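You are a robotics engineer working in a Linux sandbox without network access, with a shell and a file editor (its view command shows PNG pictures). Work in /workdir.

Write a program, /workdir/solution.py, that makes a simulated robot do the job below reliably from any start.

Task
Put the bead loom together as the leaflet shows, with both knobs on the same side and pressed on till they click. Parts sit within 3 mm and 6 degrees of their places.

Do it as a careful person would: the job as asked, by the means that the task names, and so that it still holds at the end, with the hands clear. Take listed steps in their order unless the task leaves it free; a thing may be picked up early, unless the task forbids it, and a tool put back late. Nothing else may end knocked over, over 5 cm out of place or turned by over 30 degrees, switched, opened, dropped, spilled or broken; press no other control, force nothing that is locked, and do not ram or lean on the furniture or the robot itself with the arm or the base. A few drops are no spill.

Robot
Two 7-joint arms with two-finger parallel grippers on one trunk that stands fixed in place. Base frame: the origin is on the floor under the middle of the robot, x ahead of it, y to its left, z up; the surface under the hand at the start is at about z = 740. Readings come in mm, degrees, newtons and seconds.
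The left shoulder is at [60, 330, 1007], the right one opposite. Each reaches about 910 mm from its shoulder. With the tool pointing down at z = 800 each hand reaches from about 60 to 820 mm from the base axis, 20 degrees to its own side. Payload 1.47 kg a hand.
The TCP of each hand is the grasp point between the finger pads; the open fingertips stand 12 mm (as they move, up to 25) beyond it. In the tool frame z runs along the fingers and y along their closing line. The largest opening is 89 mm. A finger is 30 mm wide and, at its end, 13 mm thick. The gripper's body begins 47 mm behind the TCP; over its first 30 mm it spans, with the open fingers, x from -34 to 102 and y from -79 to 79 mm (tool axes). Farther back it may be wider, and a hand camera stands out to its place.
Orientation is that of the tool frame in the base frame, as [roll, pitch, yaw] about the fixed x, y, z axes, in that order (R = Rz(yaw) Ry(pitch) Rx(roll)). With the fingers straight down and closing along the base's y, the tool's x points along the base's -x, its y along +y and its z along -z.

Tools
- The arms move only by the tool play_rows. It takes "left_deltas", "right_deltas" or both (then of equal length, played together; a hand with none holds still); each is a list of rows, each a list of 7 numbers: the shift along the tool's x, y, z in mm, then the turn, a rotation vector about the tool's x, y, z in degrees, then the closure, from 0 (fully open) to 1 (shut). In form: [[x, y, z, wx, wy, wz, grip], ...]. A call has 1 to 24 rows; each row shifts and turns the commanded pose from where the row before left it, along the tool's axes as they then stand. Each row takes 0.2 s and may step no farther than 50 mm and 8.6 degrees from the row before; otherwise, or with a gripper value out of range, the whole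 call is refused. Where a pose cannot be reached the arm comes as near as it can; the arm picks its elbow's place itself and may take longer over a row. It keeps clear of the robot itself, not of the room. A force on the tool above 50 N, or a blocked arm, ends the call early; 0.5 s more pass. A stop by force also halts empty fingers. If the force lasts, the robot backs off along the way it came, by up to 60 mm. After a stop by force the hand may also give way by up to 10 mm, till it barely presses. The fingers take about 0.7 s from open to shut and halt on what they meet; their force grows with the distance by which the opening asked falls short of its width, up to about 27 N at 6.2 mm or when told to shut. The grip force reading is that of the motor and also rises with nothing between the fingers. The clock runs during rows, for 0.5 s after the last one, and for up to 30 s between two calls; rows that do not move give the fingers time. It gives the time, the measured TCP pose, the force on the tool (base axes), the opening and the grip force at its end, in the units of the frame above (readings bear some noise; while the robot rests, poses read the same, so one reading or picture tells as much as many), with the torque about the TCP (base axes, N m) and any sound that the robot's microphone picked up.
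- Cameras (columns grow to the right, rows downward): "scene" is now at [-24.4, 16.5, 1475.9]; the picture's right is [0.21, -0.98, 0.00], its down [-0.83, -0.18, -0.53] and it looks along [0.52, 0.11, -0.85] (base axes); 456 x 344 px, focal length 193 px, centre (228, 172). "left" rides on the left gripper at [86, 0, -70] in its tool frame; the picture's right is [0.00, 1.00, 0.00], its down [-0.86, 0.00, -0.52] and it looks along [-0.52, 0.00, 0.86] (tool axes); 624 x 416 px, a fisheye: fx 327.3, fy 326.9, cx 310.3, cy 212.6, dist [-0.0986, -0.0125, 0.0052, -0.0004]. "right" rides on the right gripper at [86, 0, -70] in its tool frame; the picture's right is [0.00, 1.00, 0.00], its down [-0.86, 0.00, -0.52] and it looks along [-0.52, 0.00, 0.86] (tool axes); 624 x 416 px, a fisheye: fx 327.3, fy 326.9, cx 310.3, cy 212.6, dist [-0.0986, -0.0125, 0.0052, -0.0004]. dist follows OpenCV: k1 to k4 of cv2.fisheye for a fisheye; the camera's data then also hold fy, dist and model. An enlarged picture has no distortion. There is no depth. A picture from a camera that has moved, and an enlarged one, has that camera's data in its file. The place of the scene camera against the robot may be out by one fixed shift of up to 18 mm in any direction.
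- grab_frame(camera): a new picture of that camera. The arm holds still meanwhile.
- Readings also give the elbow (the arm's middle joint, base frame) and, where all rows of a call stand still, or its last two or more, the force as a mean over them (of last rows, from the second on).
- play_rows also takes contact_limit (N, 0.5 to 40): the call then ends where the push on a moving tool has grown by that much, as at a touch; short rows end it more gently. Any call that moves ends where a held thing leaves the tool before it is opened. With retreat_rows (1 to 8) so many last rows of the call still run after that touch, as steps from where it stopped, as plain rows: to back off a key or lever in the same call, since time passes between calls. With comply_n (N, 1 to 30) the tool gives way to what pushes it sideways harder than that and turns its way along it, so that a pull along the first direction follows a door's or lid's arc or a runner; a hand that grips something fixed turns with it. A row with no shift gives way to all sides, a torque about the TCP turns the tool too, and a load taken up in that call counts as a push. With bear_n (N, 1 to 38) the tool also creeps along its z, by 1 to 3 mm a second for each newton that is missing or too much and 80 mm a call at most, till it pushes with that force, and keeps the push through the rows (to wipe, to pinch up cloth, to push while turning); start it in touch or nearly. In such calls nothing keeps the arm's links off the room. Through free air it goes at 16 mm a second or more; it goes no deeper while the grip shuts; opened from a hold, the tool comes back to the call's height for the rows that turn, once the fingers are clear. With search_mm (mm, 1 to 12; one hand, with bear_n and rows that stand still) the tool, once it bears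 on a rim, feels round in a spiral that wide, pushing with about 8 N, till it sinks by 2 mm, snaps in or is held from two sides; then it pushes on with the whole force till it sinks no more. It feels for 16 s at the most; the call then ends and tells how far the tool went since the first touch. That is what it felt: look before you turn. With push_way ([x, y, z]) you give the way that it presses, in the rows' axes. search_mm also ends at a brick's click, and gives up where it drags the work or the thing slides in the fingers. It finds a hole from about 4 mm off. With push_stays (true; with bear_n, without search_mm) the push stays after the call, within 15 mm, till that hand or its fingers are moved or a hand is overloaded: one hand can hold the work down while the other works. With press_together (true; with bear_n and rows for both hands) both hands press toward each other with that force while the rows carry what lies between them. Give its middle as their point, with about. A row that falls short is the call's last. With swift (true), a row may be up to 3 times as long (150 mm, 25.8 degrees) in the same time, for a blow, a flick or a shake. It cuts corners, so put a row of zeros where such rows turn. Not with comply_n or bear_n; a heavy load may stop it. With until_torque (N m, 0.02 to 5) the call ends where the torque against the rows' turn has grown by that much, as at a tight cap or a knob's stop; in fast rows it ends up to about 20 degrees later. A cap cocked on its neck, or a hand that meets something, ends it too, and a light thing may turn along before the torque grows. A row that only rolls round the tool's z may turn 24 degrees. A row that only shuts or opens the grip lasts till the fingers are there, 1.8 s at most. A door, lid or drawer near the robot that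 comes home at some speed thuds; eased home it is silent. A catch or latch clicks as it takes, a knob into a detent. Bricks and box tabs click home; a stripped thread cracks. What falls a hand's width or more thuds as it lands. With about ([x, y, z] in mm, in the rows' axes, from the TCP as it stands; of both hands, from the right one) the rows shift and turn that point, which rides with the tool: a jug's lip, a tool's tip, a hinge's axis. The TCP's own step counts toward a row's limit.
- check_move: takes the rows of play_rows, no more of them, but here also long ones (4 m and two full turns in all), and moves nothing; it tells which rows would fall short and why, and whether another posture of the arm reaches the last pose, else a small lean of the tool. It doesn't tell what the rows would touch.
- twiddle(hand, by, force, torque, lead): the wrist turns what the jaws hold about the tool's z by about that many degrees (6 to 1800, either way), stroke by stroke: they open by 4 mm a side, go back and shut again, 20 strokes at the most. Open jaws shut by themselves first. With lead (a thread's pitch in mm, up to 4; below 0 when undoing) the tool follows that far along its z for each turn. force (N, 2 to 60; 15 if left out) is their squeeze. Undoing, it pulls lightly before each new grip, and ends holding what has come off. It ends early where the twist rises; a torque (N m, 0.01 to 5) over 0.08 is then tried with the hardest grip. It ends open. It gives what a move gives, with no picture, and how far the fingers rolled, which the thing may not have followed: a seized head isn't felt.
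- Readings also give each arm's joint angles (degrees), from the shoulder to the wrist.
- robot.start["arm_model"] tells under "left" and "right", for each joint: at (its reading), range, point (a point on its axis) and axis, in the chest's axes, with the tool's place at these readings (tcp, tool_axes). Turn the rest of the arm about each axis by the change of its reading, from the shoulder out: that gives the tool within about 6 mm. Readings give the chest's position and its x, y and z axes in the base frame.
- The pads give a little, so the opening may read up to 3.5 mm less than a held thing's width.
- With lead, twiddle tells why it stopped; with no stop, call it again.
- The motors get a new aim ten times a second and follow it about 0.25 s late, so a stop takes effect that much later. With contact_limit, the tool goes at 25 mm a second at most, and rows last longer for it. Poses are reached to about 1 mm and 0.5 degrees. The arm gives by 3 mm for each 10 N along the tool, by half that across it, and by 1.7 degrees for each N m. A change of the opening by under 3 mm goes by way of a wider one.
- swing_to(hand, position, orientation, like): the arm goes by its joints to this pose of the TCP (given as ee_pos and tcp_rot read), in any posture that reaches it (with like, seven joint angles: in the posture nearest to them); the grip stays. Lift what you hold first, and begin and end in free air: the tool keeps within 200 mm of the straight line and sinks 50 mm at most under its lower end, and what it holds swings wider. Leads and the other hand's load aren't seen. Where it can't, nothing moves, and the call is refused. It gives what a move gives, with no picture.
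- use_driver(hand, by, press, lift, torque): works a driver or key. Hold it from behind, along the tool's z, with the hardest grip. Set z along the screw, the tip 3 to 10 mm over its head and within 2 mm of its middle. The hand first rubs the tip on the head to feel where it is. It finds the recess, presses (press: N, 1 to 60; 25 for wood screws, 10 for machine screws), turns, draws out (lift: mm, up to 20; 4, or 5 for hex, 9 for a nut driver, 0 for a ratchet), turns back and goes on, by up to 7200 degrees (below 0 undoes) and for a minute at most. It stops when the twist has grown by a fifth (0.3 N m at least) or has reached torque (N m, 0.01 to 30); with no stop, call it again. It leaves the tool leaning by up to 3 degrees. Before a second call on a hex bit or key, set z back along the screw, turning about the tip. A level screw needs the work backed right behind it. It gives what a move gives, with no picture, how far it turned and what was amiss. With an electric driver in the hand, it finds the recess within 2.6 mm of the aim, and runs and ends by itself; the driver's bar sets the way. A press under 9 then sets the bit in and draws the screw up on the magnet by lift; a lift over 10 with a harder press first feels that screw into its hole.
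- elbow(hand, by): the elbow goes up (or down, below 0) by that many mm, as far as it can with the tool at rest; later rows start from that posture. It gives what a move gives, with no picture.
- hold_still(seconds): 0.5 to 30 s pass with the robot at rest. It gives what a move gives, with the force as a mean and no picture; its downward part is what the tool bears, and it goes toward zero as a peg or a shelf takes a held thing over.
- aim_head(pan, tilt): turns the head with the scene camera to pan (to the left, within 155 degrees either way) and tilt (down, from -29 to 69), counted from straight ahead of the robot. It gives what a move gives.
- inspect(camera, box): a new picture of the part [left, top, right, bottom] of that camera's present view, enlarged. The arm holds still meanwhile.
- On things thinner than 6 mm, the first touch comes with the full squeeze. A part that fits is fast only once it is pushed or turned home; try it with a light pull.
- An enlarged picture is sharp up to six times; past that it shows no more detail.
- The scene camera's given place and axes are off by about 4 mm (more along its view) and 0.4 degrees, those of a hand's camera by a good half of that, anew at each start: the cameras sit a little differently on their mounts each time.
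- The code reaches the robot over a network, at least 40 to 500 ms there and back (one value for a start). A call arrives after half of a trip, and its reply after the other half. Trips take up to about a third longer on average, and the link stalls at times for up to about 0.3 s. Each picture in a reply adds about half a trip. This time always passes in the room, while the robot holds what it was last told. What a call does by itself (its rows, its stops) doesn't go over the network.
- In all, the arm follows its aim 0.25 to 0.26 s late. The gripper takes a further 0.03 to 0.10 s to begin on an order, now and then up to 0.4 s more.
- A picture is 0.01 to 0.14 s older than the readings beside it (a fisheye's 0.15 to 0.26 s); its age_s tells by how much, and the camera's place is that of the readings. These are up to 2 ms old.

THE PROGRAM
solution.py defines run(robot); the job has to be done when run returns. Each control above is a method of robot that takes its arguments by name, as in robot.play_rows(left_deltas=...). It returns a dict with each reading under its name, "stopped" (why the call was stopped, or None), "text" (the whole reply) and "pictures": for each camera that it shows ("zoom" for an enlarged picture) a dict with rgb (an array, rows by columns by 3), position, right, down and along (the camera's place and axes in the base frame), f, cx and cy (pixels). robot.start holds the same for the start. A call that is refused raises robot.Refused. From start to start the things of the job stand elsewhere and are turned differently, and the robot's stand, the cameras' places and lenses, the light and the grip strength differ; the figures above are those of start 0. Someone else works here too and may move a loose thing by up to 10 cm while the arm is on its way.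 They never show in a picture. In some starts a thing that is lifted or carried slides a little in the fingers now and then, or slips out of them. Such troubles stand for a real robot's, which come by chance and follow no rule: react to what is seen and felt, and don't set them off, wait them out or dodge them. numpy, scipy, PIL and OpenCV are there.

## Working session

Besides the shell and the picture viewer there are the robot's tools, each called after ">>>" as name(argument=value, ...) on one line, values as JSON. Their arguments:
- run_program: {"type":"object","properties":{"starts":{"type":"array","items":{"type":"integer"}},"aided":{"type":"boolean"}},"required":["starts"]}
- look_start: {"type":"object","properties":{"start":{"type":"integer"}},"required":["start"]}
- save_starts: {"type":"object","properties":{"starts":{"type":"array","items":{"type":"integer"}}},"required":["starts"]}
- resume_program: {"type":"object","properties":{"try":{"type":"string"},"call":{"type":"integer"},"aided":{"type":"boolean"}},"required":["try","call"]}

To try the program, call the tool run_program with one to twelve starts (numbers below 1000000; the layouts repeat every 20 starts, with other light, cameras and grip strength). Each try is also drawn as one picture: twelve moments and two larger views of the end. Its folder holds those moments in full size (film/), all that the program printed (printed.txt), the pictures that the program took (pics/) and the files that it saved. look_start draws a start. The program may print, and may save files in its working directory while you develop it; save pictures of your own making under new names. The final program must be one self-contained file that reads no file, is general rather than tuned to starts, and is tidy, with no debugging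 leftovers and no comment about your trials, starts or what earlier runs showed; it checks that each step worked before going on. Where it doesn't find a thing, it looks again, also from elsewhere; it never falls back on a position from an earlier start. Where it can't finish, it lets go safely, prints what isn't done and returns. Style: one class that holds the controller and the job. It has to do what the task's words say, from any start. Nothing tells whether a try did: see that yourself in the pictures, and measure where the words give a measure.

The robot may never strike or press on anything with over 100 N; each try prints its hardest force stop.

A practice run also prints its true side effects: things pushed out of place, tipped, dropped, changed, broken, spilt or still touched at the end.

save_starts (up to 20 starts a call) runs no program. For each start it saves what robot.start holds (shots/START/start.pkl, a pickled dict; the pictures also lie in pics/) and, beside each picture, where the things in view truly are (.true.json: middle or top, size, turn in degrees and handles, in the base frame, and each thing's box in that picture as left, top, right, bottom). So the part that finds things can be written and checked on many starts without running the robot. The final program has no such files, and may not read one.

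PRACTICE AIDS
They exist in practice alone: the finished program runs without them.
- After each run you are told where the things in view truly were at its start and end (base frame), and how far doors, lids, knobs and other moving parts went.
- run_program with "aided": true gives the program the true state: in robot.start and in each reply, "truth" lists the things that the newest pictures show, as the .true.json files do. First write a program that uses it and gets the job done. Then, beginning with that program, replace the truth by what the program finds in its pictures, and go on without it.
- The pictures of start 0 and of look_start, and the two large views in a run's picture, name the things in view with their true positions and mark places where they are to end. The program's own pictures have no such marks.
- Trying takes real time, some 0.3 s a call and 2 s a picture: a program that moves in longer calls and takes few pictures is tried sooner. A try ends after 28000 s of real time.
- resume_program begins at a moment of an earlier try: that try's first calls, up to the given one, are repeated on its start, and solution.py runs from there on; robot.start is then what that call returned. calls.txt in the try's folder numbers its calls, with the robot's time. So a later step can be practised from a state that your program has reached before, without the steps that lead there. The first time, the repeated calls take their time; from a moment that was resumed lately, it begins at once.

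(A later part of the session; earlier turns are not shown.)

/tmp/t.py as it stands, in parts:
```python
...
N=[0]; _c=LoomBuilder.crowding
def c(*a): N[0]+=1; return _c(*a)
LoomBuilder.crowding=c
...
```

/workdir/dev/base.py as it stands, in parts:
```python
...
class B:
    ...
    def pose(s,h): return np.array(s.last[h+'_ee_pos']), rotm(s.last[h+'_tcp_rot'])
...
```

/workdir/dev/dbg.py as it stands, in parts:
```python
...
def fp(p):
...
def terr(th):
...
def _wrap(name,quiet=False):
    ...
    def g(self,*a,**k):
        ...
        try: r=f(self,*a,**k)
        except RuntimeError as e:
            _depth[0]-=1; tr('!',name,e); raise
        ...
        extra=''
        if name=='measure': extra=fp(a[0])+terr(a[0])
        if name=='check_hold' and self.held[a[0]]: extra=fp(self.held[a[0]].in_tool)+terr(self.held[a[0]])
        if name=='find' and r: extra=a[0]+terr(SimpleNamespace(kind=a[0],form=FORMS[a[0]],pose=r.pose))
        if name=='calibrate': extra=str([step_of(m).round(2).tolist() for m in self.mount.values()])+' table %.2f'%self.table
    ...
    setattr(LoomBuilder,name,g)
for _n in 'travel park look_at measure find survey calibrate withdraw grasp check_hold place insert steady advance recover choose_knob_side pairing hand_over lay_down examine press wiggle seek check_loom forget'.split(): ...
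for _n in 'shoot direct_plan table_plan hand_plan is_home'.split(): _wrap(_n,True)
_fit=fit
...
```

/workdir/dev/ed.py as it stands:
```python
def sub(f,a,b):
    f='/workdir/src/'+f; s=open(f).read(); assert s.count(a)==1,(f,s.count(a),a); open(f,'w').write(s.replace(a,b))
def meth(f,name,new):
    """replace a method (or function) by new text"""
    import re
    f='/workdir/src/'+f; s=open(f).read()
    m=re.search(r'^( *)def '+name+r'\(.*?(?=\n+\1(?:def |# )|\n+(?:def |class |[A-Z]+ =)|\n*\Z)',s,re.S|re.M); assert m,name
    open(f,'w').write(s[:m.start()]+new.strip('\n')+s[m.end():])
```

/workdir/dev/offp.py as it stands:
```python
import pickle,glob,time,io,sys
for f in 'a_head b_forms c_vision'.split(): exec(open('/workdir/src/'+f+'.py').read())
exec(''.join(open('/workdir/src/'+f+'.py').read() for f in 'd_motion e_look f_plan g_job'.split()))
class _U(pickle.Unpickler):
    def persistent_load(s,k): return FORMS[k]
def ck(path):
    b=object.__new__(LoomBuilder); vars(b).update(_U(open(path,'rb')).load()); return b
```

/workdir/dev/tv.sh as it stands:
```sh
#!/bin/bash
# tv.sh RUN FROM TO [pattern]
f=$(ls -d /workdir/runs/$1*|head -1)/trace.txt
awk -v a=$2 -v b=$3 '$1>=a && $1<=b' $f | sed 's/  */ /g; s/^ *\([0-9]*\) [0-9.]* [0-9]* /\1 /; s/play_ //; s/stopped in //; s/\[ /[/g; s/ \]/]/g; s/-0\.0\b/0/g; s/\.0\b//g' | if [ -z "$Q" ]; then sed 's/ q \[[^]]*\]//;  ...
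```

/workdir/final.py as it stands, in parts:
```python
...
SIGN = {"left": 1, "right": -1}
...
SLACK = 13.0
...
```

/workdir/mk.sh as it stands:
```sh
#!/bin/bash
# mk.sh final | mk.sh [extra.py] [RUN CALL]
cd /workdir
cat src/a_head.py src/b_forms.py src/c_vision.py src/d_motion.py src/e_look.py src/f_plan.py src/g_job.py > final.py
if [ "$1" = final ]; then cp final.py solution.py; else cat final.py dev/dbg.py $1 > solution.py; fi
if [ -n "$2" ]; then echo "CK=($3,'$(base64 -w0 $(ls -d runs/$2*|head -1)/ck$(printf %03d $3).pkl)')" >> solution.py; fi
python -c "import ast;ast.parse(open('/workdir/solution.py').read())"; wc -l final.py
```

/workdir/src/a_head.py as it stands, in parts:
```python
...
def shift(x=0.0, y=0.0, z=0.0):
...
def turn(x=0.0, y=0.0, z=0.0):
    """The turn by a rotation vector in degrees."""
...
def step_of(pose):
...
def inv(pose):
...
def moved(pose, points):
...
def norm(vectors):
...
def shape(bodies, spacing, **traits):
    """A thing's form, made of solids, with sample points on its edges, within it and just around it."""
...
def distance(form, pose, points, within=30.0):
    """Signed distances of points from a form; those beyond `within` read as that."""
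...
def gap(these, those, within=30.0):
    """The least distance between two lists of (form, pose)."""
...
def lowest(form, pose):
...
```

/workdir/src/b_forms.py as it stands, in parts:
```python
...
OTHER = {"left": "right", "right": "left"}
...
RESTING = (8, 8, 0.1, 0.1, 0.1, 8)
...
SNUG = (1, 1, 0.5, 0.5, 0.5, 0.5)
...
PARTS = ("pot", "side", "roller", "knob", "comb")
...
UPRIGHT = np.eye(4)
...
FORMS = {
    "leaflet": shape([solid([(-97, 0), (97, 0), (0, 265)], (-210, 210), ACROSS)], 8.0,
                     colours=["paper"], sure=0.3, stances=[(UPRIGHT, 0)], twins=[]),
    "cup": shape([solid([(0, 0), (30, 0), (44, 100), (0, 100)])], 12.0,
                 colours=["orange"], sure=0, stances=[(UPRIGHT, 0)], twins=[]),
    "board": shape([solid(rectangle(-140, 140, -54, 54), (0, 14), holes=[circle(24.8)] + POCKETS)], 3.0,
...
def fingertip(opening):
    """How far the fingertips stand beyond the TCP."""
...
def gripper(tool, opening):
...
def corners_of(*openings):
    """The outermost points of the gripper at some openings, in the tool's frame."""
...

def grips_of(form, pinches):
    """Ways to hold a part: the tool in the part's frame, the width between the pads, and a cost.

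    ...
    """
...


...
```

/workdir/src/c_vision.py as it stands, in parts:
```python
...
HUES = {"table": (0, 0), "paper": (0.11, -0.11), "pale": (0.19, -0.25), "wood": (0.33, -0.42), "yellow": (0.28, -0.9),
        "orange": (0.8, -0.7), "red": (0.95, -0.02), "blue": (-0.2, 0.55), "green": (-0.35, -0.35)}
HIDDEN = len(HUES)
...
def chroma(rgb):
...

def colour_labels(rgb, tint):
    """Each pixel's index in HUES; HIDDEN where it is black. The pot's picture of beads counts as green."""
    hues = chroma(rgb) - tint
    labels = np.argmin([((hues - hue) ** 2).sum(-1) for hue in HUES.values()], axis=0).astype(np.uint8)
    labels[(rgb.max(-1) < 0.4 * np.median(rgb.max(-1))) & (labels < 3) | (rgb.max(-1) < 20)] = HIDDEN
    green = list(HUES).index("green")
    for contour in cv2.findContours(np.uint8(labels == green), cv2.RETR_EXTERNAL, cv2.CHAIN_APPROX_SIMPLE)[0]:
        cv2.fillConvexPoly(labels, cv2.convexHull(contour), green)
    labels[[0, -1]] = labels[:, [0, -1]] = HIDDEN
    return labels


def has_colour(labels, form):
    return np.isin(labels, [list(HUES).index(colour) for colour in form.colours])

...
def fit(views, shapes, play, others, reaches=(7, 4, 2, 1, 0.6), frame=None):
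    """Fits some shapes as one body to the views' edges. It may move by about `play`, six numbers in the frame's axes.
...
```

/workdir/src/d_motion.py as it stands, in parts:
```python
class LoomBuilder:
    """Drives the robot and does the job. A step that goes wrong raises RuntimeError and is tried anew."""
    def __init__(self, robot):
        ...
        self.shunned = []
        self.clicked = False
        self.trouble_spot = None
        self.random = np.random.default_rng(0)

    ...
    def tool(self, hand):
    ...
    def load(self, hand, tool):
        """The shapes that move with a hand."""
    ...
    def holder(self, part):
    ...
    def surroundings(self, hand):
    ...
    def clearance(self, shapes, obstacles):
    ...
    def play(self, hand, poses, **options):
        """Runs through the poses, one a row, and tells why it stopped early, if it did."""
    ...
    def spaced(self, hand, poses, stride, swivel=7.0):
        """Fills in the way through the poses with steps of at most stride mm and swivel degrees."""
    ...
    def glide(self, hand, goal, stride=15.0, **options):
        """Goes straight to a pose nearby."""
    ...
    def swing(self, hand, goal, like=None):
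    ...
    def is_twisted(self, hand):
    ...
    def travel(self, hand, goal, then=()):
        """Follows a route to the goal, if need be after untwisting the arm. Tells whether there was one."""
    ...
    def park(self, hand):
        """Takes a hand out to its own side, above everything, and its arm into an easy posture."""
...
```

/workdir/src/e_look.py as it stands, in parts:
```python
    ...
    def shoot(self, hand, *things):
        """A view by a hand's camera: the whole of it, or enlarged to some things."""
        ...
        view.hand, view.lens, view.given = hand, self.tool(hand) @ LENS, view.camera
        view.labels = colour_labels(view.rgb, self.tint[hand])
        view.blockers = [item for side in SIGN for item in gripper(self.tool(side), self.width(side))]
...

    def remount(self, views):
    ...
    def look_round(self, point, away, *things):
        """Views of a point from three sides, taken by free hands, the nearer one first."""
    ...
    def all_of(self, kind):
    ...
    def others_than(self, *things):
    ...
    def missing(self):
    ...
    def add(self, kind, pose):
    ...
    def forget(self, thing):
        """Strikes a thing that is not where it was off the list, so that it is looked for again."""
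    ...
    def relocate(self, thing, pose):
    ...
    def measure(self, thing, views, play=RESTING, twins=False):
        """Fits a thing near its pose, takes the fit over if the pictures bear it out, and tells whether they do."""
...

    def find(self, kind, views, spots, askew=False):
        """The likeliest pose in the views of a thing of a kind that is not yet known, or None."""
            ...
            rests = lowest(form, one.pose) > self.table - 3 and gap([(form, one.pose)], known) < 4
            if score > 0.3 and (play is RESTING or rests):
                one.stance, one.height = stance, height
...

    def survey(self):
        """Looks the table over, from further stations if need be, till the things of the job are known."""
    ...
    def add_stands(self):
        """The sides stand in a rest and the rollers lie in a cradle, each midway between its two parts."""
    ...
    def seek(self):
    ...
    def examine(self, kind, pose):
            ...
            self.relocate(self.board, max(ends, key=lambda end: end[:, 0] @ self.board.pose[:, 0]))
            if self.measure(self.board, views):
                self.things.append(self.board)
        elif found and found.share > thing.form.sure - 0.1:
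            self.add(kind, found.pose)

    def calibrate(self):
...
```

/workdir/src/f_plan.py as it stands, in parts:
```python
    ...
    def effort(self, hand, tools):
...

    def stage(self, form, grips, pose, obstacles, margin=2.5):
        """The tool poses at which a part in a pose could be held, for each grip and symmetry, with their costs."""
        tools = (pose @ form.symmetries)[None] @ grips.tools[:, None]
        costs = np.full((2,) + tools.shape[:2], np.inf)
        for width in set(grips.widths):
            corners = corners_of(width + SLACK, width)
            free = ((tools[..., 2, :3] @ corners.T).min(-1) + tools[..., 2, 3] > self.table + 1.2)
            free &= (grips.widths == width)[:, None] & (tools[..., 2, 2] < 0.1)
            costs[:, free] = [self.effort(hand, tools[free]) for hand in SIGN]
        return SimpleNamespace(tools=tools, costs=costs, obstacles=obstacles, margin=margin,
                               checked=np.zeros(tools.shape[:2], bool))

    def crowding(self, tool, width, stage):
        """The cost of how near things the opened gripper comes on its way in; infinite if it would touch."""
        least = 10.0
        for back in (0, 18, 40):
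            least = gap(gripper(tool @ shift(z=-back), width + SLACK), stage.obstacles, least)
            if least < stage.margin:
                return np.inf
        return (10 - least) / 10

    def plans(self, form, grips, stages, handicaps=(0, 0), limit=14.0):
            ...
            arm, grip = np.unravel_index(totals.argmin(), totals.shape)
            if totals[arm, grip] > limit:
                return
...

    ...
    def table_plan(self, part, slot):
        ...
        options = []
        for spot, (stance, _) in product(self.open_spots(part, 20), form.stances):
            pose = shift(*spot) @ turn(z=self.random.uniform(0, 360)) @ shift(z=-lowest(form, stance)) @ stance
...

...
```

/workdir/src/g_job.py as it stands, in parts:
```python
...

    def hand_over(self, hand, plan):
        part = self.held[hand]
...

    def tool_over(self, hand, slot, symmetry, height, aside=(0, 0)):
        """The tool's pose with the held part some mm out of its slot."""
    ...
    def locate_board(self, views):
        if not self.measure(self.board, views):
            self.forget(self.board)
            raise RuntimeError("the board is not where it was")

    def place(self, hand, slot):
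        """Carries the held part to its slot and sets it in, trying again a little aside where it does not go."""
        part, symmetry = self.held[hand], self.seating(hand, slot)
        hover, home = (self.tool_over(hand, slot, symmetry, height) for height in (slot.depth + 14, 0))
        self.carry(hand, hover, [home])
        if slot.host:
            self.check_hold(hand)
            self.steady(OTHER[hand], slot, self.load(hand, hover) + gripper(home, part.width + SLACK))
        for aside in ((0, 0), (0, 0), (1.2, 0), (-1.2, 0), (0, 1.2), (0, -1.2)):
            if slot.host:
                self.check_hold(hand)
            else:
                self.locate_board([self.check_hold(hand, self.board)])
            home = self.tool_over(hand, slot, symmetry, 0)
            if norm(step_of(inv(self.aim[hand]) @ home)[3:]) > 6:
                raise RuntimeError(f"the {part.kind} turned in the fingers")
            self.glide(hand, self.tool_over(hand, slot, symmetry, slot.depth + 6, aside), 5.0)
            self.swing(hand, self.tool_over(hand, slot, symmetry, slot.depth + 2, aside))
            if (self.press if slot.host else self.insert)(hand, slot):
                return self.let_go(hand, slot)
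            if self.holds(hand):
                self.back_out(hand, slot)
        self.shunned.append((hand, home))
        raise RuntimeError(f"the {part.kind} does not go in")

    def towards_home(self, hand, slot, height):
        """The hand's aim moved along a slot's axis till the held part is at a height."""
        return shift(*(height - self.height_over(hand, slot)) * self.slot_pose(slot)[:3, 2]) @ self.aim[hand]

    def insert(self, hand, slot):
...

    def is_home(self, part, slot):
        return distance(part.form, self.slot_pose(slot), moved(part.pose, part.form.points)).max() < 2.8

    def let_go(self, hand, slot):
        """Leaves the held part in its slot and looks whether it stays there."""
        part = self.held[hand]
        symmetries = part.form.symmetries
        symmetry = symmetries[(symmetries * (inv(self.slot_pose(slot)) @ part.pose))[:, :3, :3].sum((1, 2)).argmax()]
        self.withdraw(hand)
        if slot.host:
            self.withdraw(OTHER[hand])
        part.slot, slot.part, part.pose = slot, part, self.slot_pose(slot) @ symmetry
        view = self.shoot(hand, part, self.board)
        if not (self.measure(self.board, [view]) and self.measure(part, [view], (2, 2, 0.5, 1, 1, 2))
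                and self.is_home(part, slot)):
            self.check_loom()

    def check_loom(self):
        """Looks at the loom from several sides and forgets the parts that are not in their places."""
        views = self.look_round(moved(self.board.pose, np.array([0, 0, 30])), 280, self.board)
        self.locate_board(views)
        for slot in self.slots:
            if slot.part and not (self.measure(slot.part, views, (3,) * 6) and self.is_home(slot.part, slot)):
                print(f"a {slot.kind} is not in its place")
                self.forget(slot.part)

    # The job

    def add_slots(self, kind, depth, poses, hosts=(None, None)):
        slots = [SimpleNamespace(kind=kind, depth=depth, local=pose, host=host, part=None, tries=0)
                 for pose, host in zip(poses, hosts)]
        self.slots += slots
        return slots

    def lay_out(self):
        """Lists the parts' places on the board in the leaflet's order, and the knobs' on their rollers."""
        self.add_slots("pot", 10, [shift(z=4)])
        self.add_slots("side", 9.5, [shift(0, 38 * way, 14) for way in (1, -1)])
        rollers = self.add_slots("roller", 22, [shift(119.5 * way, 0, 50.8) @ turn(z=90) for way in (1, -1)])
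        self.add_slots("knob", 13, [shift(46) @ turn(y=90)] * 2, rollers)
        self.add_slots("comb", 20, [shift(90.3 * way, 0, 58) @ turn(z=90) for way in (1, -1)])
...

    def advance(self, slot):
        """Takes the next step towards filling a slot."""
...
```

```bash
cd /workdir; cat > /tmp/e.py <<'E'
exec(open('/workdir/dev/ed.py').read())
f='f_plan.py'
meth(f,'stage','''
    def stage(self, form, grips, pose, obstacles, margin=2.5):
        """The tool poses at which a part in a pose could be held, for each grip and symmetry, with their costs."""
        tools = (pose @ form.symmetries)[None] @ grips.tools[:, None]
        costs = np.full((2,) + tools.shape[:2], np.inf)
        near = [shape for shape in obstacles if gap([shape], [(form, pose)]) < 30]
        for width in set(grips.widths):
            corners = corners_of(width + SLACK, width)
            free = ((tools[..., 2, :3] @ corners.T).min(-1) + tools[..., 2, 3] > self.table + 1.2)
            free &= (grips.widths == width)[:, None] & (tools[..., 2, 2] < 0.1)
            for (other, place), x, y in product(near, (-12, 12), (-1, 1)):
                tips = tools[free][:, :3] @ (x, y * (width + SLACK + 13) / 2, fingertip(width + SLACK), 1)
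                free[free] = distance(other, place, tips, 5.0) > margin
            costs[:, free] = [self.effort(hand, tools[free]) for hand in SIGN]
        return SimpleNamespace(tools=tools, costs=costs, obstacles=obstacles, margin=margin,
                               checked=np.zeros(tools.shape[:2], bool))
''')
sub(f,'return (10 - least) / 10','return (5 - least) / 10')
sub(f,'''            if totals[arm, grip] > limit:''','''            if totals[arm, grip] > limit or any(stage.checked.sum() > 900 for stage in stages):''')
E
python /tmp/e.py; sed -i 's/def c(\*a): N\[0\]+=1; return _c(\*a)/def c(*a):\n    N[0]+=1; return _c(*a)/' /tmp/t.py; cat >> /tmp/t.py <<'E'
b=ck('/workdir/runs/020_start7/ck267.pkl') if glob.glob('/workdir/runs/020_start7/ck267.pkl') else None
if b:
    part=b.all_of('pot')[0]; slot=b.slots[0]
    for n in ('direct_plan','table_plan'):
        N[0]=0; t=time.process_time(); print(n,getattr(b,n)(part,slot),N[0],time.process_time()-t)
E
python /tmp/t.py; ls runs/020_start7/ck*
```

```text
080 pot 15 0.5s 0.9 | 100 side 5 0.2s 0.96 | 100 side 5 0.2s 1.08 | 120 side 2 0.2s 0.71 | 141 roller 7 0.3s 0.84 | 141 roller 7 0.3s 0.84 | 164 roller 7 0.3s 0.18 | 185 knob 2 0.8s 3.2 | 185 knob 4 0.4s 3.2 | 222 knob 2 0.4s 4.24 | 264 comb 6 0.2s -0.14 | 264 comb 6 0.2s -0.07 | 268 comb 6 0.2s -0.14 | 268 comb 6 0.2s -0.07 | 
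108 pot 14 0.3s 0.34 | 130 side 7 0.2s 0.86 | 130 side 5 0.3s 0.86 | 150 side 2 0.2s 0.54 | 171 roller 8 0.3s 0.72 | 171 roller 6 0.3s 0.68 | 195 roller 5 0.3s 0.29 | 217 knob 22 0.7s 3.23 | 217 knob 2 0.4s 2.47 | 256 knob 44 0.8s 4.11 | 263 knob 44 0.7s 4.11 | 267 knob 44 1.3s 4.11 | 351 knob 116 1.9s 5.75 | 451 comb 8 0.4s 0.2 | 451 comb 16 0.4s 0.76 | 
062 pot 14 0.4s 0.54 | 083 side 3 0.2s 0.87 | 083 side 3 0.2s 0.87 | 107 side 3 0.2s 0.76 | 136 roller 9 0.3s 3.96 | 136 roller 14 0.4s 1.54 | 145 roller 5 0.3s 3.9 | 145 roller 14 0.3s 1.54 | 166 roller 2 0.3s -0.48 | 166 roller 14 0.4s 1.54 | 174 roller 2 0.3s -0.48 | 174 roller 14 0.3s 1.54 | 178 roller 2 0.2s -0.2 | 178 roller 14 0.3s 1.54 | 199 roller 5 0.3s 0.68 | 
direct_plan None 0 0.10275230500000276
table_plan None 0 21.332516327
runs/020_start7/ck062.pkl
runs/020_start7/ck073.pkl
runs/020_start7/ck083.pkl
runs/020_start7/ck098.pkl
runs/020_start7/ck107.pkl
runs/020_start7/ck118.pkl
runs/020_start7/ck136.pkl
runs/020_start7/ck145.pkl
runs/020_start7/ck156.pkl
runs/020_start7/ck159.pkl
runs/020_start7/ck166.pkl
runs/020_start7/ck174.pkl
runs/020_start7/ck178.pkl
runs/020_start7/ck189.pkl
runs/020_start7/ck199.pkl
runs/020_start7/ck213.pkl
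runs/020_start7/ck216.pkl
runs/020_start7/ck243.pkl
runs/020_start7/ck267.pkl
```

```bash
cd /workdir; cat > /tmp/e.py <<'E'
exec(open('/workdir/dev/ed.py').read())
sub('f_plan.py','self.open_spots(part, 20)','self.open_spots(part, 14)')
f='c_vision.py'
meth(f,'colour_labels','''
def colour_labels(rgb, tint):
    """Each pixel's index in HUES; HIDDEN where it is black. The pot's beads count as green, a comb's spring as blue."""
    hues = chroma(rgb) - tint
    labels = np.argmin([((hues - hue) ** 2).sum(-1) for hue in HUES.values()], axis=0).astype(np.uint8)
    labels[(rgb.max(-1) < 0.4 * np.median(rgb.max(-1))) & (labels < 3) | (rgb.max(-1) < 20)] = HIDDEN
    for colour, highest in (("blue", 1), ("green", HIDDEN)):
        label, filled = list(HUES).index(colour), np.zeros_like(labels)
        for contour in cv2.findContours(np.uint8(labels == label), cv2.RETR_EXTERNAL, cv2.CHAIN_APPROX_SIMPLE)[0]:
            cv2.fillConvexPoly(filled, cv2.convexHull(contour), 1)
        labels[(filled > 0) & (labels <= highest)] = label
    labels[[0, -1]] = labels[:, [0, -1]] = HIDDEN
    return labels
''')
f='d_motion.py'
sub(f,'''        self.clicked = False
''','''        self.clicked = False
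        self.in_doubt = False
''')
f='e_look.py'
sub(f,'if score > 0.3 and','if score > 0.2 and')
sub(f,'''            if self.measure(self.board, views):
                self.things.append(self.board)
''','''            if self.measure_loom(views):
                self.things.append(self.board)
''')
sub(f,'''    def find(self''','''    def measure_loom(self, views):
        """Measures the board, if possible as one body with the sides that stand in it."""
        loom = [self.board] + [side for side in self.all_of("side") if side.slot]
        if len(loom) > 1:
            one = fit(views, [(thing.form, thing.pose) for thing in loom], RESTING, self.others_than(*loom))
            if one.share > 0.65:
                self.relocate(self.board, one.pose)
                return True
        return self.measure(self.board, views)

    def find(self''')
f='g_job.py'
sub(f,'''        if not self.measure(self.board, views):
            self.forget(self.board)''','''        if not self.measure_loom(views):
            self.forget(self.board)''')
meth(f,'tool_over','''
    def tool_over(self, hand, slot, symmetry, offset):
        """The tool's pose with the held part off its home by a motion in the slot's frame."""
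        return self.slot_pose(slot) @ offset @ symmetry @ inv(self.held[hand].in_tool)
''')
meth(f,'place','''
    def place(self, hand, slot):
        """Carries the held part to its slot and sets it in, trying again a little aside where it does not go."""
        part, symmetry = self.held[hand], self.seating(hand, slot)
        hover, home = (self.tool_over(hand, slot, symmetry, shift(z=height)) for height in (slot.depth + 14, 0))
        self.carry(hand, hover, [home])
        if slot.host:
            self.check_hold(hand)
            self.steady(OTHER[hand], slot, self.load(hand, hover) + gripper(home, part.width + SLACK))
        for (x, y), end in zip(((0, 0), (0, 0), (1.2, 0), (-1.2, 0), (0, 1.2), (0, -1.2)), (1, -1) * 3):
            if slot.host:
                self.check_hold(hand)
            else:
                self.locate_board([self.check_hold(hand, self.board)])
            home = self.tool_over(hand, slot, symmetry, UPRIGHT)
            if norm(step_of(inv(self.aim[hand]) @ home)[3:]) > 6:
                raise RuntimeError(f"the {part.kind} turned in the fingers")
            way = [self.tool_over(hand, slot, symmetry, shift(x, y) @ offset) for offset in way_in(slot, end)]
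            self.glide(hand, way[0], 5.0)
            self.swing(hand, way[1])
            caught = self.play(hand, self.spaced(hand, way[2:], 1.5, 1.5), contact_limit=6)
            if not caught and (self.press if slot.host else self.insert)(hand, slot):
                return self.let_go(hand, slot)
            if self.holds(hand):
                self.back_out(hand, slot)
                self.glide(hand, self.tool_over(hand, slot, symmetry, shift(z=slot.depth + 12)))
        self.shunned.append((hand, home))
        raise RuntimeError(f"the {part.kind} does not go in")
''')
s=open('/workdir/src/g_job.py').read()
i=s.index('    def is_home'); j=s.index('    # The job')
s=s[:i]+'''    def let_go(self, hand, slot):
        """Leaves the held part in its slot and looks whether it stays there."""
        part = self.held[hand]
        self.withdraw(hand)
        self.fill(slot, part)
        slot.clicked = self.clicked
        if slot.host:
            self.withdraw(OTHER[hand])
            self.park(OTHER[hand])
        views = [self.shoot(hand, part, self.board)]
        self.in_doubt = not (self.measure_loom(views) and self.seated(slot, views) > 0.5 and self.open_slots())

    def fill(self, slot, part):
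        part.slot, slot.part, part.pose = slot, part, self.slot_pose(slot)

    def seated(self, slot, views):
        """The share of edges that bear out a part in a slot; 0 if one that stands out of it fits better."""
        home, raised = (fit(views, [(FORMS[slot.kind], self.slot_pose(slot) @ shift(z=height))], SNUG,
                            self.others_than(slot.part), (1.5, 1, 0.6)) for height in (0, 7))
        return home.share * (home.share > raised.share - 0.15) if home.count > 25 else 0.55

    def check_loom(self):
        """Looks at the loom from several sides and notes which parts are in their places. A knob must have clicked."""
        if self.all_of("board") == []:
            self.seek()
        views = self.look_round(moved(self.board.pose, np.array([0, 0, 30])), 280, self.board)
        self.locate_board(views)
        for slot in self.slots:
            if slot.part and self.seated(slot, views) < 0.45:
                print(f"a {slot.kind} is not in its place")
                self.forget(slot.part)
            elif not slot.part and slot.kind in self.missing() and (slot.clicked or not slot.host):
                if self.seated(slot, views) > 0.62:
                    self.fill(slot, self.add(slot.kind, UPRIGHT))
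        self.in_doubt = False

'''+s[j:]
i=s.index('    def advance')
s=s[:i]+'''    def open_slots(self):
        return [slot for slot in self.slots if not slot.part]

    def advance(self, slot):
        """Takes the next step towards filling a slot."""
        if set(self.missing()) & {"board", slot.kind}:
            self.seek()
        if held := [hand for hand, part in self.held.items() if part and part.kind != slot.kind]:
            return self.put_away(held[0])
        part = next(filter(None, self.held.values()), None) or self.choose_part(slot)
        if not (plan := self.best_plan(part, slot)):
            self.shunned = self.shunned[1:]
            raise RuntimeError(f"there is no way to bring the {part.kind} to its place")
        if not self.holder(part):
            self.park(OTHER[plan.hand])
            if self.is_twisted(plan.hand):
                self.park(plan.hand)
            self.take(plan.hand, part, plan.tools[0], plan.width)
            if norm(part.pose[:3, 3] - self.slot_pose(slot)[:3, 3]) < slot.depth:
                self.back_out(plan.hand, slot)
            self.lift(plan.hand)
        elif plan.rest is not None:
            self.lay_down(plan.hand, plan)
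        elif plan.meeting is not None:
            self.hand_over(plan.hand, plan)
        else:
            self.place(plan.hand, slot)

    def choose_part(self, slot):
        """The loose part that suits a slot best."""
        if all(part.slot for part in self.all_of(slot.kind)):
            self.in_doubt = True
            raise RuntimeError(f"no loose {slot.kind} is to be seen")
        if slot.kind == "roller" and not any(roller.slot for roller in self.all_of("roller")):
            self.choose_knob_side()
        return self.pairing([other for other in self.open_slots() if other.kind == slot.kind])[0][0]

    def recover(self):
        """After a setback: notes what has slipped out, and draws the empty hands clear."""
        loom = [(slot.part.form, slot.part.pose) for slot in self.slots if slot.part]
        for hand, part in self.held.items():
            shapes = self.load(hand, self.tool(hand))
            self.in_doubt |= gap(shapes, loom + [(self.board.form, self.board.pose)]) < 20
            if part and not self.holds(hand):
                self.forget(part)
                self.held[hand] = None
            if not self.held[hand] and self.clearance(shapes, self.surroundings(hand)) < 25:
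                self.withdraw(hand)

    def assemble(self):
        """Fills the slots in their order and looks the loom over, for as long as that leads somewhere."""
        fewest, steps = len(self.slots), 0
        while (self.open_slots() or self.in_doubt) and steps < 20:
            try:
                self.check_loom() if self.in_doubt else self.advance(self.open_slots()[0])
            except (RuntimeError, self.robot.Refused) as trouble:
                print(trouble)
                self.recover()
            steps += 1
            if len(self.open_slots()) < fewest:
                fewest, steps = len(self.open_slots()), 0

    def prepare(self):
        """Finds the things of the job and measures them."""
        for hand in SIGN:
            self.glide(hand, shift(z=max(self.table + 330 - self.aim[hand][2, 3], 1)) @ self.aim[hand], 30.0)
        views = self.survey()
        if not self.all_of("board"):
            raise RuntimeError("the board is not to be seen")
        self.board = self.all_of("board")[0]
        self.add_stands()
        if not (self.calibrate() or self.calibrate()):
            raise RuntimeError("the board cannot be measured")
        self.remount(views)
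        for thing in self.things:
            if thing.kind in PARTS:
                self.measure(thing, views, twins=True)

    def clear_hands(self):
        for hand in SIGN:
            try:
                if self.held[hand]:
                    self.put_away(hand)
                self.park(hand)
            except (RuntimeError, self.robot.Refused) as trouble:
                print(trouble)

    def build(self):
        self.lay_out()
        try:
            self.prepare()
            self.assemble()
        except (RuntimeError, self.robot.Refused) as trouble:
            print(trouble)
        self.clear_hands()
        if self.open_slots():
            print("Not done: still to be put in are", ", ".join(slot.kind for slot in self.open_slots()))
        else:
            print("All parts are in" + (", but the last look at them failed" if self.in_doubt else ""))


def run(robot):
    LoomBuilder(robot).build()
'''
open('/workdir/src/g_job.py','w').write(s)
sub(f,'part=None, tries=0)','part=None, clicked=False)')
sub(f,'''    def hand_over(''','''    def put_away(self, hand):
        """Sets the held part down on the bare table just as it is held."""
        part = self.held[hand]
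        self.park(OTHER[hand])
        for spot in self.open_spots(part, 6):
            rise = self.table + 20 - min(lowest(*shape) for shape in self.load(hand, self.tool(hand)))
            if self.travel(hand, shift(*(spot - part.pose[:3, 3])[:2], rise) @ self.tool(hand)):
                break
        self.glide(hand, shift(z=self.table - lowest(part.form, part.pose)) @ self.aim[hand], 4.0, contact_limit=4)
        self.withdraw(hand)
        self.forget(part)

    def hand_over(''')
sub('b_forms.py','''def grips_of(''','''def way_in(slot, end):
    """The offsets from its home by which a part comes up to its slot.

    A comb's keel is a close fit between the loose sides, so one end of it goes in first and eases that side outwards.
    """
    if slot.kind != "comb":
        return [shift(z=slot.depth + 6), shift(z=slot.depth + 2)]
    return [shift(x * end, 0, z) @ turn(y=tilt * end)
            for x, z, tilt in ((-2.5, 28, 6), (-2.5, 24, 6), (-2.5, 8, 6), (2, 8, 6), (2, 8, 6), (2, 4.5, 0), (0, 4, 0))]


def grips_of(''')
E
python /tmp/e.py; sed -i "s/ is_home'/ seated'/; s/ examine press/ examine measure_loom put_away press/" dev/dbg.py; python - <<'E'
s=open('/workdir/dev/dbg.py').read()
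s=s.replace("if name=='measure': extra=fp(a[0])+terr(a[0])","if name=='measure': extra=fp(a[0])+terr(a[0])\n        if name=='measure_loom': extra=fp(self.board)+terr(self.board)\n        if name=='seated': extra=a[0].kind")
s=s.replace("except RuntimeError as e:","except Exception as e:")
open('/workdir/dev/dbg.py','w').write(s)
E
./mk.sh
```

```text
1591 final.py
```

```bash
cd /workdir; sed -i 's/if self.all_of("board") == \[\]:/if not self.all_of("board"):/' src/g_job.py; ./mk.sh
```

```text
1591 final.py
```

>>> run_program(starts=[10,11,12,13], aided=true)

```text
start 10: the program ran to its end; ended at 669 s after 355 calls; force stops 0; side effects: none; picture: runs/021_start10/film.png
truly, at the start (base frame, mm): loom board middle [309.0, 17.0, 747.0], turned -94.0 degrees; loom side middle [507.0, -30.0, 778.0], turned -74.0 degrees; warp roller middle [412.0, -226.0, 761.0], turned -79.0 degrees; warp comb middle [415.0, 48.0, 755.0], turned -175.0 degrees; loom side middle [565.0, -14.0, 778.0], turned -74.0 degrees; warp roller middle [424.0, -285.0, 761.0], turned -79.0 degrees; warp comb middle [395.0, 312.0, 755.0], turned 164.0 degrees; sealed bead pot middle [473.0, 191.0, 757.0], turned 119.0 degrees; roller knob middle [394.0, -439.0, 749.0], turned -84.0 degrees; roller knob middle [261.0, -269.0, 749.0], turned 104.0 degrees; side rest middle [536.0, -22.0, 752.0], turned -74.0 degrees; roller cradle middle [423.0, -253.0, 751.0], turned -79.0 degrees; loom leaflet middle [759.0, -116.0, 873.0], turned -90.0 degrees
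truly, at the end (base frame, mm): loom board middle [307.0, 21.0, 747.0], turned -92.0 degrees; loom side middle [269.0, 22.0, 781.0], turned -92.0 degrees; warp roller middle [317.0, 139.0, 791.0], turned 88.0 degrees; warp comb middle [311.0, 110.0, 813.0], turned 88.0 degrees; loom side middle [345.0, 19.0, 781.0], turned -92.0 degrees; warp roller middle [307.0, -99.0, 791.0], turned 88.0 degrees; warp comb middle [304.0, -70.0, 813.0], turned 88.0 degrees; sealed bead pot middle [307.0, 20.0, 761.0], turned -78.0 degrees; roller knob middle [357.0, -101.0, 791.0], turned -92.0 degrees; roller knob middle [367.0, 137.0, 791.0], turned -92.0 degrees; roller cradle middle [423.0, -253.0, 751.0], turned -79.0 degrees
All parts are in
clock 669.2 cpu 115 calls 355

start 11: the program ran to its end; ended at 1719 s after 750 calls; force stops 0; side effects: bl comb1 is still touched; picture: runs/021_start11/film.png
truly, at the start (base frame, mm): loom board middle [397.0, -157.0, 747.0], turned -99.0 degrees; loom side middle [544.0, -141.0, 778.0], turned -91.0 degrees; warp roller middle [505.0, -411.0, 761.0], turned -99.0 degrees; warp comb middle [412.0, 59.0, 755.0], turned 92.0 degrees; loom side middle [604.0, -143.0, 778.0], turned -91.0 degrees; warp roller middle [496.0, -470.0, 761.0], turned -99.0 degrees; warp comb middle [428.0, 211.0, 755.0], turned -144.0 degrees; sealed bead pot middle [646.0, 154.0, 757.0], turned -168.0 degrees; roller knob middle [552.0, -328.0, 749.0], turned -114.0 degrees; roller knob middle [397.0, -392.0, 749.0], turned 152.0 degrees; side rest middle [574.0, -142.0, 752.0], turned -91.0 degrees; roller cradle middle [506.0, -440.0, 751.0], turned -99.0 degrees; loom leaflet middle [822.0, -198.0, 873.0], turned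 -106.0 degrees
truly, at the end (base frame, mm): loom board middle [375.0, -219.0, 747.0], turned -114.0 degrees; loom side middle [340.0, -203.0, 781.0], turned -114.0 degrees; warp roller middle [428.0, -113.0, 791.0], turned 66.0 degrees; warp comb middle [412.0, 59.0, 755.0], turned 92.0 degrees; loom side middle [409.0, -234.0, 781.0], turned -114.0 degrees; warp roller middle [331.0, -330.0, 791.0], turned 66.0 degrees; warp comb middle [429.0, 211.0, 755.0], turned -145.0 degrees; sealed bead pot middle [375.0, -220.0, 761.0], turned -120.0 degrees; roller knob middle [474.0, -133.0, 791.0], turned -114.0 degrees; roller knob middle [376.0, -350.0, 791.0], turned -114.0 degrees; side rest middle [574.0, -142.0, 752.0], turned -91.0 degrees
the roller lies otherwise than it seemed
the roller does not go in
the roller does not go in
the roller turned in the fingers
the roller does not go in
the board is not where it was
a side is not in its place
the knob is not where it was
      ~~~~~~~~~^^^^^^^^^^^^^^^^^^^^^^^^^^^^^^^^^^^^^^^^^^^^^^^^^^^^^^^^^^^^^^^^^^^^^^
  File "solution.py", line 685, in play
    stopped = self.note(self.robot.play_rows(**{hand + "_deltas": self.rows(hand, batch)}, **options))
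                        ~~~~~~~~~~~~~~~~~~~~^^^^^^^^^^^^^^^^^^^^^^^^^^^^^^^^^^^^^^^^^^^^^^^^^^^^^^^^^
  File "solution.py", line 1629, in g
    if _tm.process_time()>450 or _calls[0]-(CK[0] if CK else 0)>_CAP[0]: raise KeyboardInterrupt('cap')
                                                                         ^^^^^^^^^^^^^^^^^^^^^^^^^^^^^^
KeyboardInterrupt: cap

clock 1718.5 cpu 291 calls 751

start 12: the program ran to its end; ended at 795 s after 418 calls; force stops 0; side effects: none; picture: runs/021_start12/film.png
truly, at the start (base frame, mm): loom board middle [441.0, -116.0, 747.0], turned 78.0 degrees; loom side middle [565.0, -167.0, 778.0], turned -89.0 degrees; warp roller middle [557.0, -389.0, 761.0], turned -82.0 degrees; warp comb middle [704.0, -52.0, 755.0], turned 36.0 degrees; loom side middle [625.0, -166.0, 778.0], turned -89.0 degrees; warp roller middle [566.0, -448.0, 761.0], turned -82.0 degrees; warp comb middle [565.0, 207.0, 755.0], turned -67.0 degrees; sealed bead pot middle [696.0, -202.0, 757.0], turned 27.0 degrees; roller knob middle [535.0, -551.0, 749.0], turned 25.0 degrees; roller knob middle [465.0, -371.0, 749.0], turned 172.0 degrees; roller cradle middle [567.0, -417.0, 751.0], turned -82.0 degrees; side rest middle [595.0, -166.0, 752.0], turned -89.0 degrees
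truly, at the end (base frame, mm): loom board middle [441.0, -110.0, 747.0], turned 77.0 degrees; loom side middle [478.0, -118.0, 781.0], turned -103.0 degrees; warp roller middle [463.0, 8.0, 791.0], turned -104.0 degrees; warp comb middle [421.0, -197.0, 813.0], turned 77.0 degrees; loom side middle [404.0, -101.0, 781.0], turned -103.0 degrees; warp roller middle [409.0, -224.0, 791.0], turned -103.0 degrees; warp comb middle [462.0, -22.0, 813.0], turned -103.0 degrees; sealed bead pot middle [441.0, -110.0, 761.0], turned -84.0 degrees; roller knob middle [415.0, 19.0, 791.0], turned 76.0 degrees; roller knob middle [361.0, -213.0, 791.0], turned -103.0 degrees; roller cradle middle [567.0, -418.0, 751.0], turned -81.0 degrees; side rest middle [595.0, -166.0, 752.0], turned -90.0 degrees
the roller does not go in
the knob lies otherwise than it seemed
All parts are in
clock 794.7 cpu 121 calls 418

start 13: the program ran to its end; ended at 742 s after 359 calls; force stops 0; side effects: none; picture: runs/021_start13/film.png
truly, at the start (base frame, mm): loom board middle [310.0, -102.0, 747.0], turned -103.0 degrees; loom side middle [463.0, -128.0, 778.0], turned -70.0 degrees; warp roller middle [447.0, -312.0, 761.0], turned -92.0 degrees; warp comb middle [312.0, 116.0, 755.0], turned 28.0 degrees; loom side middle [519.0, -108.0, 778.0], turned -70.0 degrees; warp roller middle [445.0, -372.0, 761.0], turned -92.0 degrees; warp comb middle [430.0, 90.0, 755.0], turned 163.0 degrees; sealed bead pot middle [518.0, 88.0, 757.0], turned -84.0 degrees; roller knob middle [569.0, -371.0, 749.0], turned -111.0 degrees; roller knob middle [333.0, -387.0, 749.0], turned 18.0 degrees; roller cradle middle [451.0, -341.0, 751.0], turned -92.0 degrees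; side rest middle [491.0, -118.0, 752.0], turned -70.0 degrees; loom leaflet middle [703.0, -2.0, 873.0], turned -88.0 degrees
truly, at the end (base frame, mm): loom board middle [311.0, -100.0, 747.0], turned -102.0 degrees; loom side middle [348.0, -107.0, 781.0], turned -102.0 degrees; warp roller middle [340.0, 16.0, 791.0], turned 78.0 degrees; warp comb middle [329.0, -11.0, 813.0], turned -102.0 degrees; loom side middle [274.0, -91.0, 781.0], turned -102.0 degrees; warp roller middle [291.0, -217.0, 791.0], turned 78.0 degrees; warp comb middle [292.0, -188.0, 813.0], turned -102.0 degrees; sealed bead pot middle [311.0, -100.0, 761.0], turned -101.0 degrees; roller knob middle [389.0, 6.0, 791.0], turned 80.0 degrees; roller knob middle [339.0, -227.0, 791.0], turned -102.0 degrees; roller cradle middle [451.0, -341.0, 751.0], turned -92.0 degrees; side rest middle [491.0, -118.0, 752.0], turned -70.0 degrees
All parts are in
clock 742.3 cpu 106 calls 359
```

```bash
cd /workdir; grep -h '! advance\|! check_loom' runs/021_start1[12]/trace.txt | cut -c1-100; n=$(grep -m1 '> place.*roller' runs/021_start11/trace.txt | awk '{print $1}'); W=170 dev/tv.sh 021_start11 $((n-25)) $((n+40)) '^[0-9]* \. \|< meas\|!\|> adv\|< check_h\|> grasp\|< grasp\|< insert' | sed 's/(\(left\|right\) hand).*//' | head -90
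```

```text
157  342.5    70 ! advance the roller lies otherwise than it seemed
245  529.8    95 ! advance the roller does not go in
322  707.1   109 ! advance the roller does not go in
381  841.9   122 ! advance the roller turned in the fingers
452 1008.3   141 ! advance the roller does not go in
468 1044.7   149 ! check_loom the board is not where it was
629 1466.4   248 ! advance the knob is not where it was
212  416.5    71 ! advance the roller does not go in
310  597.9    95 ! advance the knob lies otherwise than it seemed
143 . right 21 [373.1 -73. 808.3] [-179.8 15.2 80.7] F [-0.2 0.4 -0.2] w 11.9 
144 < check_hold view#29 <-66.6 0.3 49.2|179.9 -15 -179.9>err[0.9 -0.1 0.5] yaw -99/-99.5 tilt 0
144 < measure_loom True board<397.9 -154.7 740.5|-0.1 0 -99.3>err[-0. 0.3 0.5] yaw -99/-99.3 tilt 0
145 . right 2 [372. -72.4 800.6] [-179.8 15.2 80.7] F [-0.5 -0.2 -0.3] w 11.9 
146 . swing right 0 [372.7 -72.7 796.1] [-179.8 15.2 80.7] F [0.1 0. -1.6] w 11.9 
147 . right 9 cont3 [372.6 -72.4 792.6] [-179.9 15.1 80.9] F [0.5 0. -0.6] w 11.9 STOP row 5 
148 . right 24 bear3 [371.9 -72.2 785.] [-179.9 15. 80.9] F [-1. -0.7 3.] w 11.9 
149 . right 2 cont3 [371.9 -71.9 785.] [-179.9 15. 80.8] F [0.4 -0.5 0.4] w 11.9 STOP row 2 
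149 < insert True 
150 . right 1 [371.9 -71.9 785.] [-179.9 15. 80.8] F [-0.2 0.7 -0.2] w 25 
151 . right 5 [373.9 -61.3 828.7] [-179.9 15. 80.8] F [0.5 0.1 0.5] w 25 
152 < measure_loom True board<397.3 -153.7 740.5|-0.1 0 -99.4>err[0.3 0.2 0.5] yaw -99/-99.4 tilt 0
152 > advance slot:roller<119.5 0 50.8|0 0 90>
152 > grasp right roller<499.9 -472.6 761.4|0 0 -8.7> <504.8 -473.4 776.6|-180 0 -8.7> 22
153 . right 1 [373.9 -61.2 829.] [-179.9 15. 80.8] F [0.1 -0.4 -0.9] w 35.2 
155 . right 24 [506.2 -473.8 824.4] [-179.8 0.1 -8.5] F [0. 0.1 -0.3] w 35.2 
156 . right 3 [506.5 -474.1 820.2] [-179.9 0. -8.5] F [-0.6 -0.7 -0.6] w 35.2 
157 < measure True roller<502.3 -471.5 761.4|180 -0.1 170.5>err[0.4 -0.5 0.4] yaw -99/170.5 tilt 90
157 ! grasp the roller lies otherwise than it seemed
157 ! advance the roller lies otherwise than it seemed
157 > advance slot:roller<119.5 0 50.8|0 0 90>
157 > grasp right roller<502.3 -471.5 761.4|180 -0.1 170.5> <497.4 -470.7 776.7|-180 0.1 -9.5> 22
158 . right 1 [506.5 -474.2 820.2] [-179.9 0. -8.5] F [0.1 0. 0.2] w 35.2 
160 . right 5 [497.6 -470.7 822.6] [-179.9 0. -9.5] F [-1.4 0.5 -0.6] w 35.2 
161 < measure True roller<500.8 -471.3 761.4|180 0 170.3>err[-1.2 -0.3 0.4] yaw -99/170.3 tilt 90
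162 . right 1 [496.8 -469.1 815.4] [-179.9 -0.1 -10.] F [-0.5 -0.6 0.1] w 35.2 
163 . right 13 cont5 [495.7 -468.9 777.3] [-179.9 -0.1 -10.] F [-0.4 -0.5 -0.3] w 35.2 
164 < measure True roller<501.9 -471.5 761.5|180 -0.1 170.6>err[0. -0.5 0.5] yaw -99/170.6 tilt 90
165 . swing right 0 [497. -470.7 776.8] [-179.9 -0.1 -9.4] F [0.6 0. -0.2] w 35.2 
166 . right 1 [497. -470.7 776.6] [-179.9 -0.1 -9.5] F [0.4 0.2 1.] w 21.7 
166 < grasp <5 0 -15.1|0 0.2 180> 
167 . right 4 [497.8 -470.3 801.5] [-179.9 -0.1 -9.5] F [-0.1 -0.5 0.] w 21.7 
168 < check_hold view#34 <5 0.4 15.1|0 0.3 -180>err[0.8 -0.5 0.4] yaw -99/170.5 tilt 90
168 > advance slot:roller<119.5 0 50.8|0 0 90>
170 . right 24 [421.5 -336.3 842.6] [-159.8 -0.3 108.8] F [-0.3 -0.2 -1.] w 21.7 
171 . right 16 [383.2 -266. 839.1] [-149.9 -0.6 170.4] F [-0.4 0.2 0.] w 21.7 
172 < check_hold view#35 <4.8 0.2 15|0 0.2 -180>err[0. 0.6 0.1] yaw 81/-9.5 tilt 91
172 < measure_loom True board<397.1 -153.2 740.5|-0.1 0.1 -99.2>err[0.1 0.7 0.5] yaw -99/-99.2 tilt 0
173 . right 2 [383.5 -265.8 830.9] [-149.9 -0.6 170.8] F [0.2 1. -0.2] w 21.7 
174 . swing right 0 [383.9 -264.4 828.4] [-149.9 -0.6 170.9] F [-0.5 -0.2 0.] w 21.7 
175 . right 18 cont3 [384.1 -265.2 804.4] [-149.9 0. 170.8] F [0.5 1. 0.] w 21.7 STOP row 18 
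175 < insert True 
176 . right 1 [384.1 -265.3 804.4] [-149.9 -0.1 170.8] F [0.7 -0.4 0.1] w 34.5 
177 . right 5 [387.9 -243.9 843.4] [-150. 0. 170.9] F [-0.2 0.2 0.5] w 34.5 
178 < measure_loom True board<396.9 -153.1 740.4|-0.1 0.1 -99.2>err[-0.1 0.9 0.4] yaw -99/-99.2 tilt 0
178 > advance slot:roller<-119.5 0 50.8|0 0 90>
178 > grasp right roller<498 -411.5 761.4|0 0 -9.4> <502.9 -412.3 776.7|180 0 -9.4> 22
179 . right 1 [387.7 -244.1 843.] [-149.9 -0.1 170.8] F [0.6 0. 0.7] w 34.5 
181 . right 24 [457.9 -346.9 829.2] [-168.1 -0.3 60.5] F [0.7 -0.5 0.1] w 34.5 
182 . right 17 [502.7 -412.5 822.] [179.9 -0.1 -9.5] F [0.7 0.5 -0.4] w 34.5 
183 < measure True roller<498.7 -410.8 761.4|0 0 -9.5>err[-0.4 0.2 0.4] yaw -99/-9.5 tilt 90
184 . right 1 [503.1 -411.4 815.3] [179.9 -0.1 -9.4] F [0.8 0.4 -0.6] w 34.5 
185 . right 13 cont5 [502.7 -410.4 777.] [179.9 0. -9.4] F [0.4 0.4 0.5] w 34.5 
186 < measure True roller<499.9 -411.2 761.4|0 0 -9.5>err[0.8 -0.2 0.4] yaw -99/-9.5 tilt 90
187 . swing right 0 [504.8 -412.3 776.8] [179.9 0. -9.5] F [-0.1 0.4 0.2] w 34.5 
188 . right 1 [504.8 -412.3 776.9] [179.9 -0.1 -9.5] F [-0.3 -0.3 0.1] w 21.3 
188 < grasp <5 0 15.5|180 -0.1 0> 
189 . right 4 [504.7 -412.3 801.3] [179.9 -0.1 -9.5] F [0.6 -0.1 0.1] w 21.3 
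190 < check_hold view#39 <-5 0.1 15.5|180 -0.1 0>err[0.7 -0.6 0.8] yaw -99/-9.5 tilt 90
190 > advance slot:roller<-119.5 0 50.8|0 0 90>
192 . right 24 [427.7 -72.2 866.5] [-179.7 -0.1 -9.5] F [0.1 -0.1 -0.4] w 21.3 
193 . right 5 [420.5 -34.9 844.7] [-179.7 -0.1 -9.5] F [-0.5 0.4 0.4] w 21.3 
194 < check_hold view#40 <-5.3 0.1 15.2|180 -0.1 0>err[0.2 -0.1 0.5] yaw -99/-9.5 tilt 90
194 < measure_loom True board<396.9 -155 740.4|-0.1 0.1 -99.6>err[-0.1 -1. 0.4] yaw -99/-99.6 tilt 0
195 . right 2 [421.3 -36.9 835.4] [-179.7 -0.1 -9.5] F [0. -0.2 0.] w 21.3 
196 . swing right 0 [422.4 -38.4 830.7] [-179.7 0. -9.5] F [-0.4 -0.4 -1.1] w 21.3 
197 . right 18 cont3 [422.3 -37.2 827.8] [-179.7 -0.1 -9.4] F [-0.4 0.7 0.1] w 21.3 STOP row 4 
198 . right 24 bear3 [422.1 -39.2 827.1] [-179.8 -0.2 -9.6] F [0.2 -0.3 3.5] w 21.3 
199 . right 16 cont3 [422.1 -39.3 827.2] [-179.8 -0.1 -9.6] F [-1. -1.7 1.1] w 21.3 STOP row 3 
200 . right 24 bear3 [422. -38.6 827.3] [-179.9 -0.2 -9.7] F [-0.6 -1.3 2.3] w 21.3 
200 < insert False 
201 . right 3 [421.7 -37.9 838.2] [-179.8 -0.1 -9.6] F [0.2 0.5 -0.4] w 21.3 
202 . right 1 [422.2 -36.7 840.2] [-179.8 -0.1 -9.6] F [-0.7 -0.3 0.1] w 21.3 
203 < check_hold view#41 <-5.2 0.2 15.3|180 -0.1 0>err[1. 0. 0.9] yaw -100/-9.6 tilt 90
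203 < measure_loom True board<396.3 -156.6 740.4|-0.1 0 -99.6>err[-0.7 -0.6 0.4] yaw -99/-99.6 tilt 0
204 . right 2 [420.4 -38.2 833.2] [-179.8 -0.1 -9.6] F [0. -0.1 -0.2] w 21.3 
205 . swing right 0 [421.2 -39.8 830.7] [-179.8 -0.1 -9.6] F [-0.6 -0.4 -0.4] w 21.3 
206 . right 18 cont3 [421.9 -38.6 827.4] [-179.8 -0.1 -9.6] F [-0.9 0.6 0.8] w 21.3 STOP row 5 
207 . right 24 bear3 [421.8 -40. 827.4] [-179.9 -0.2 -9.7] F [-0.1 -1.2 2.8] w 21.3 
208 . right 16 cont3 [421. -40.2 827.3] [-179.8 -0.2 -9.6] F [0. 0.6 2.] w 21.3 STOP row 3 
```

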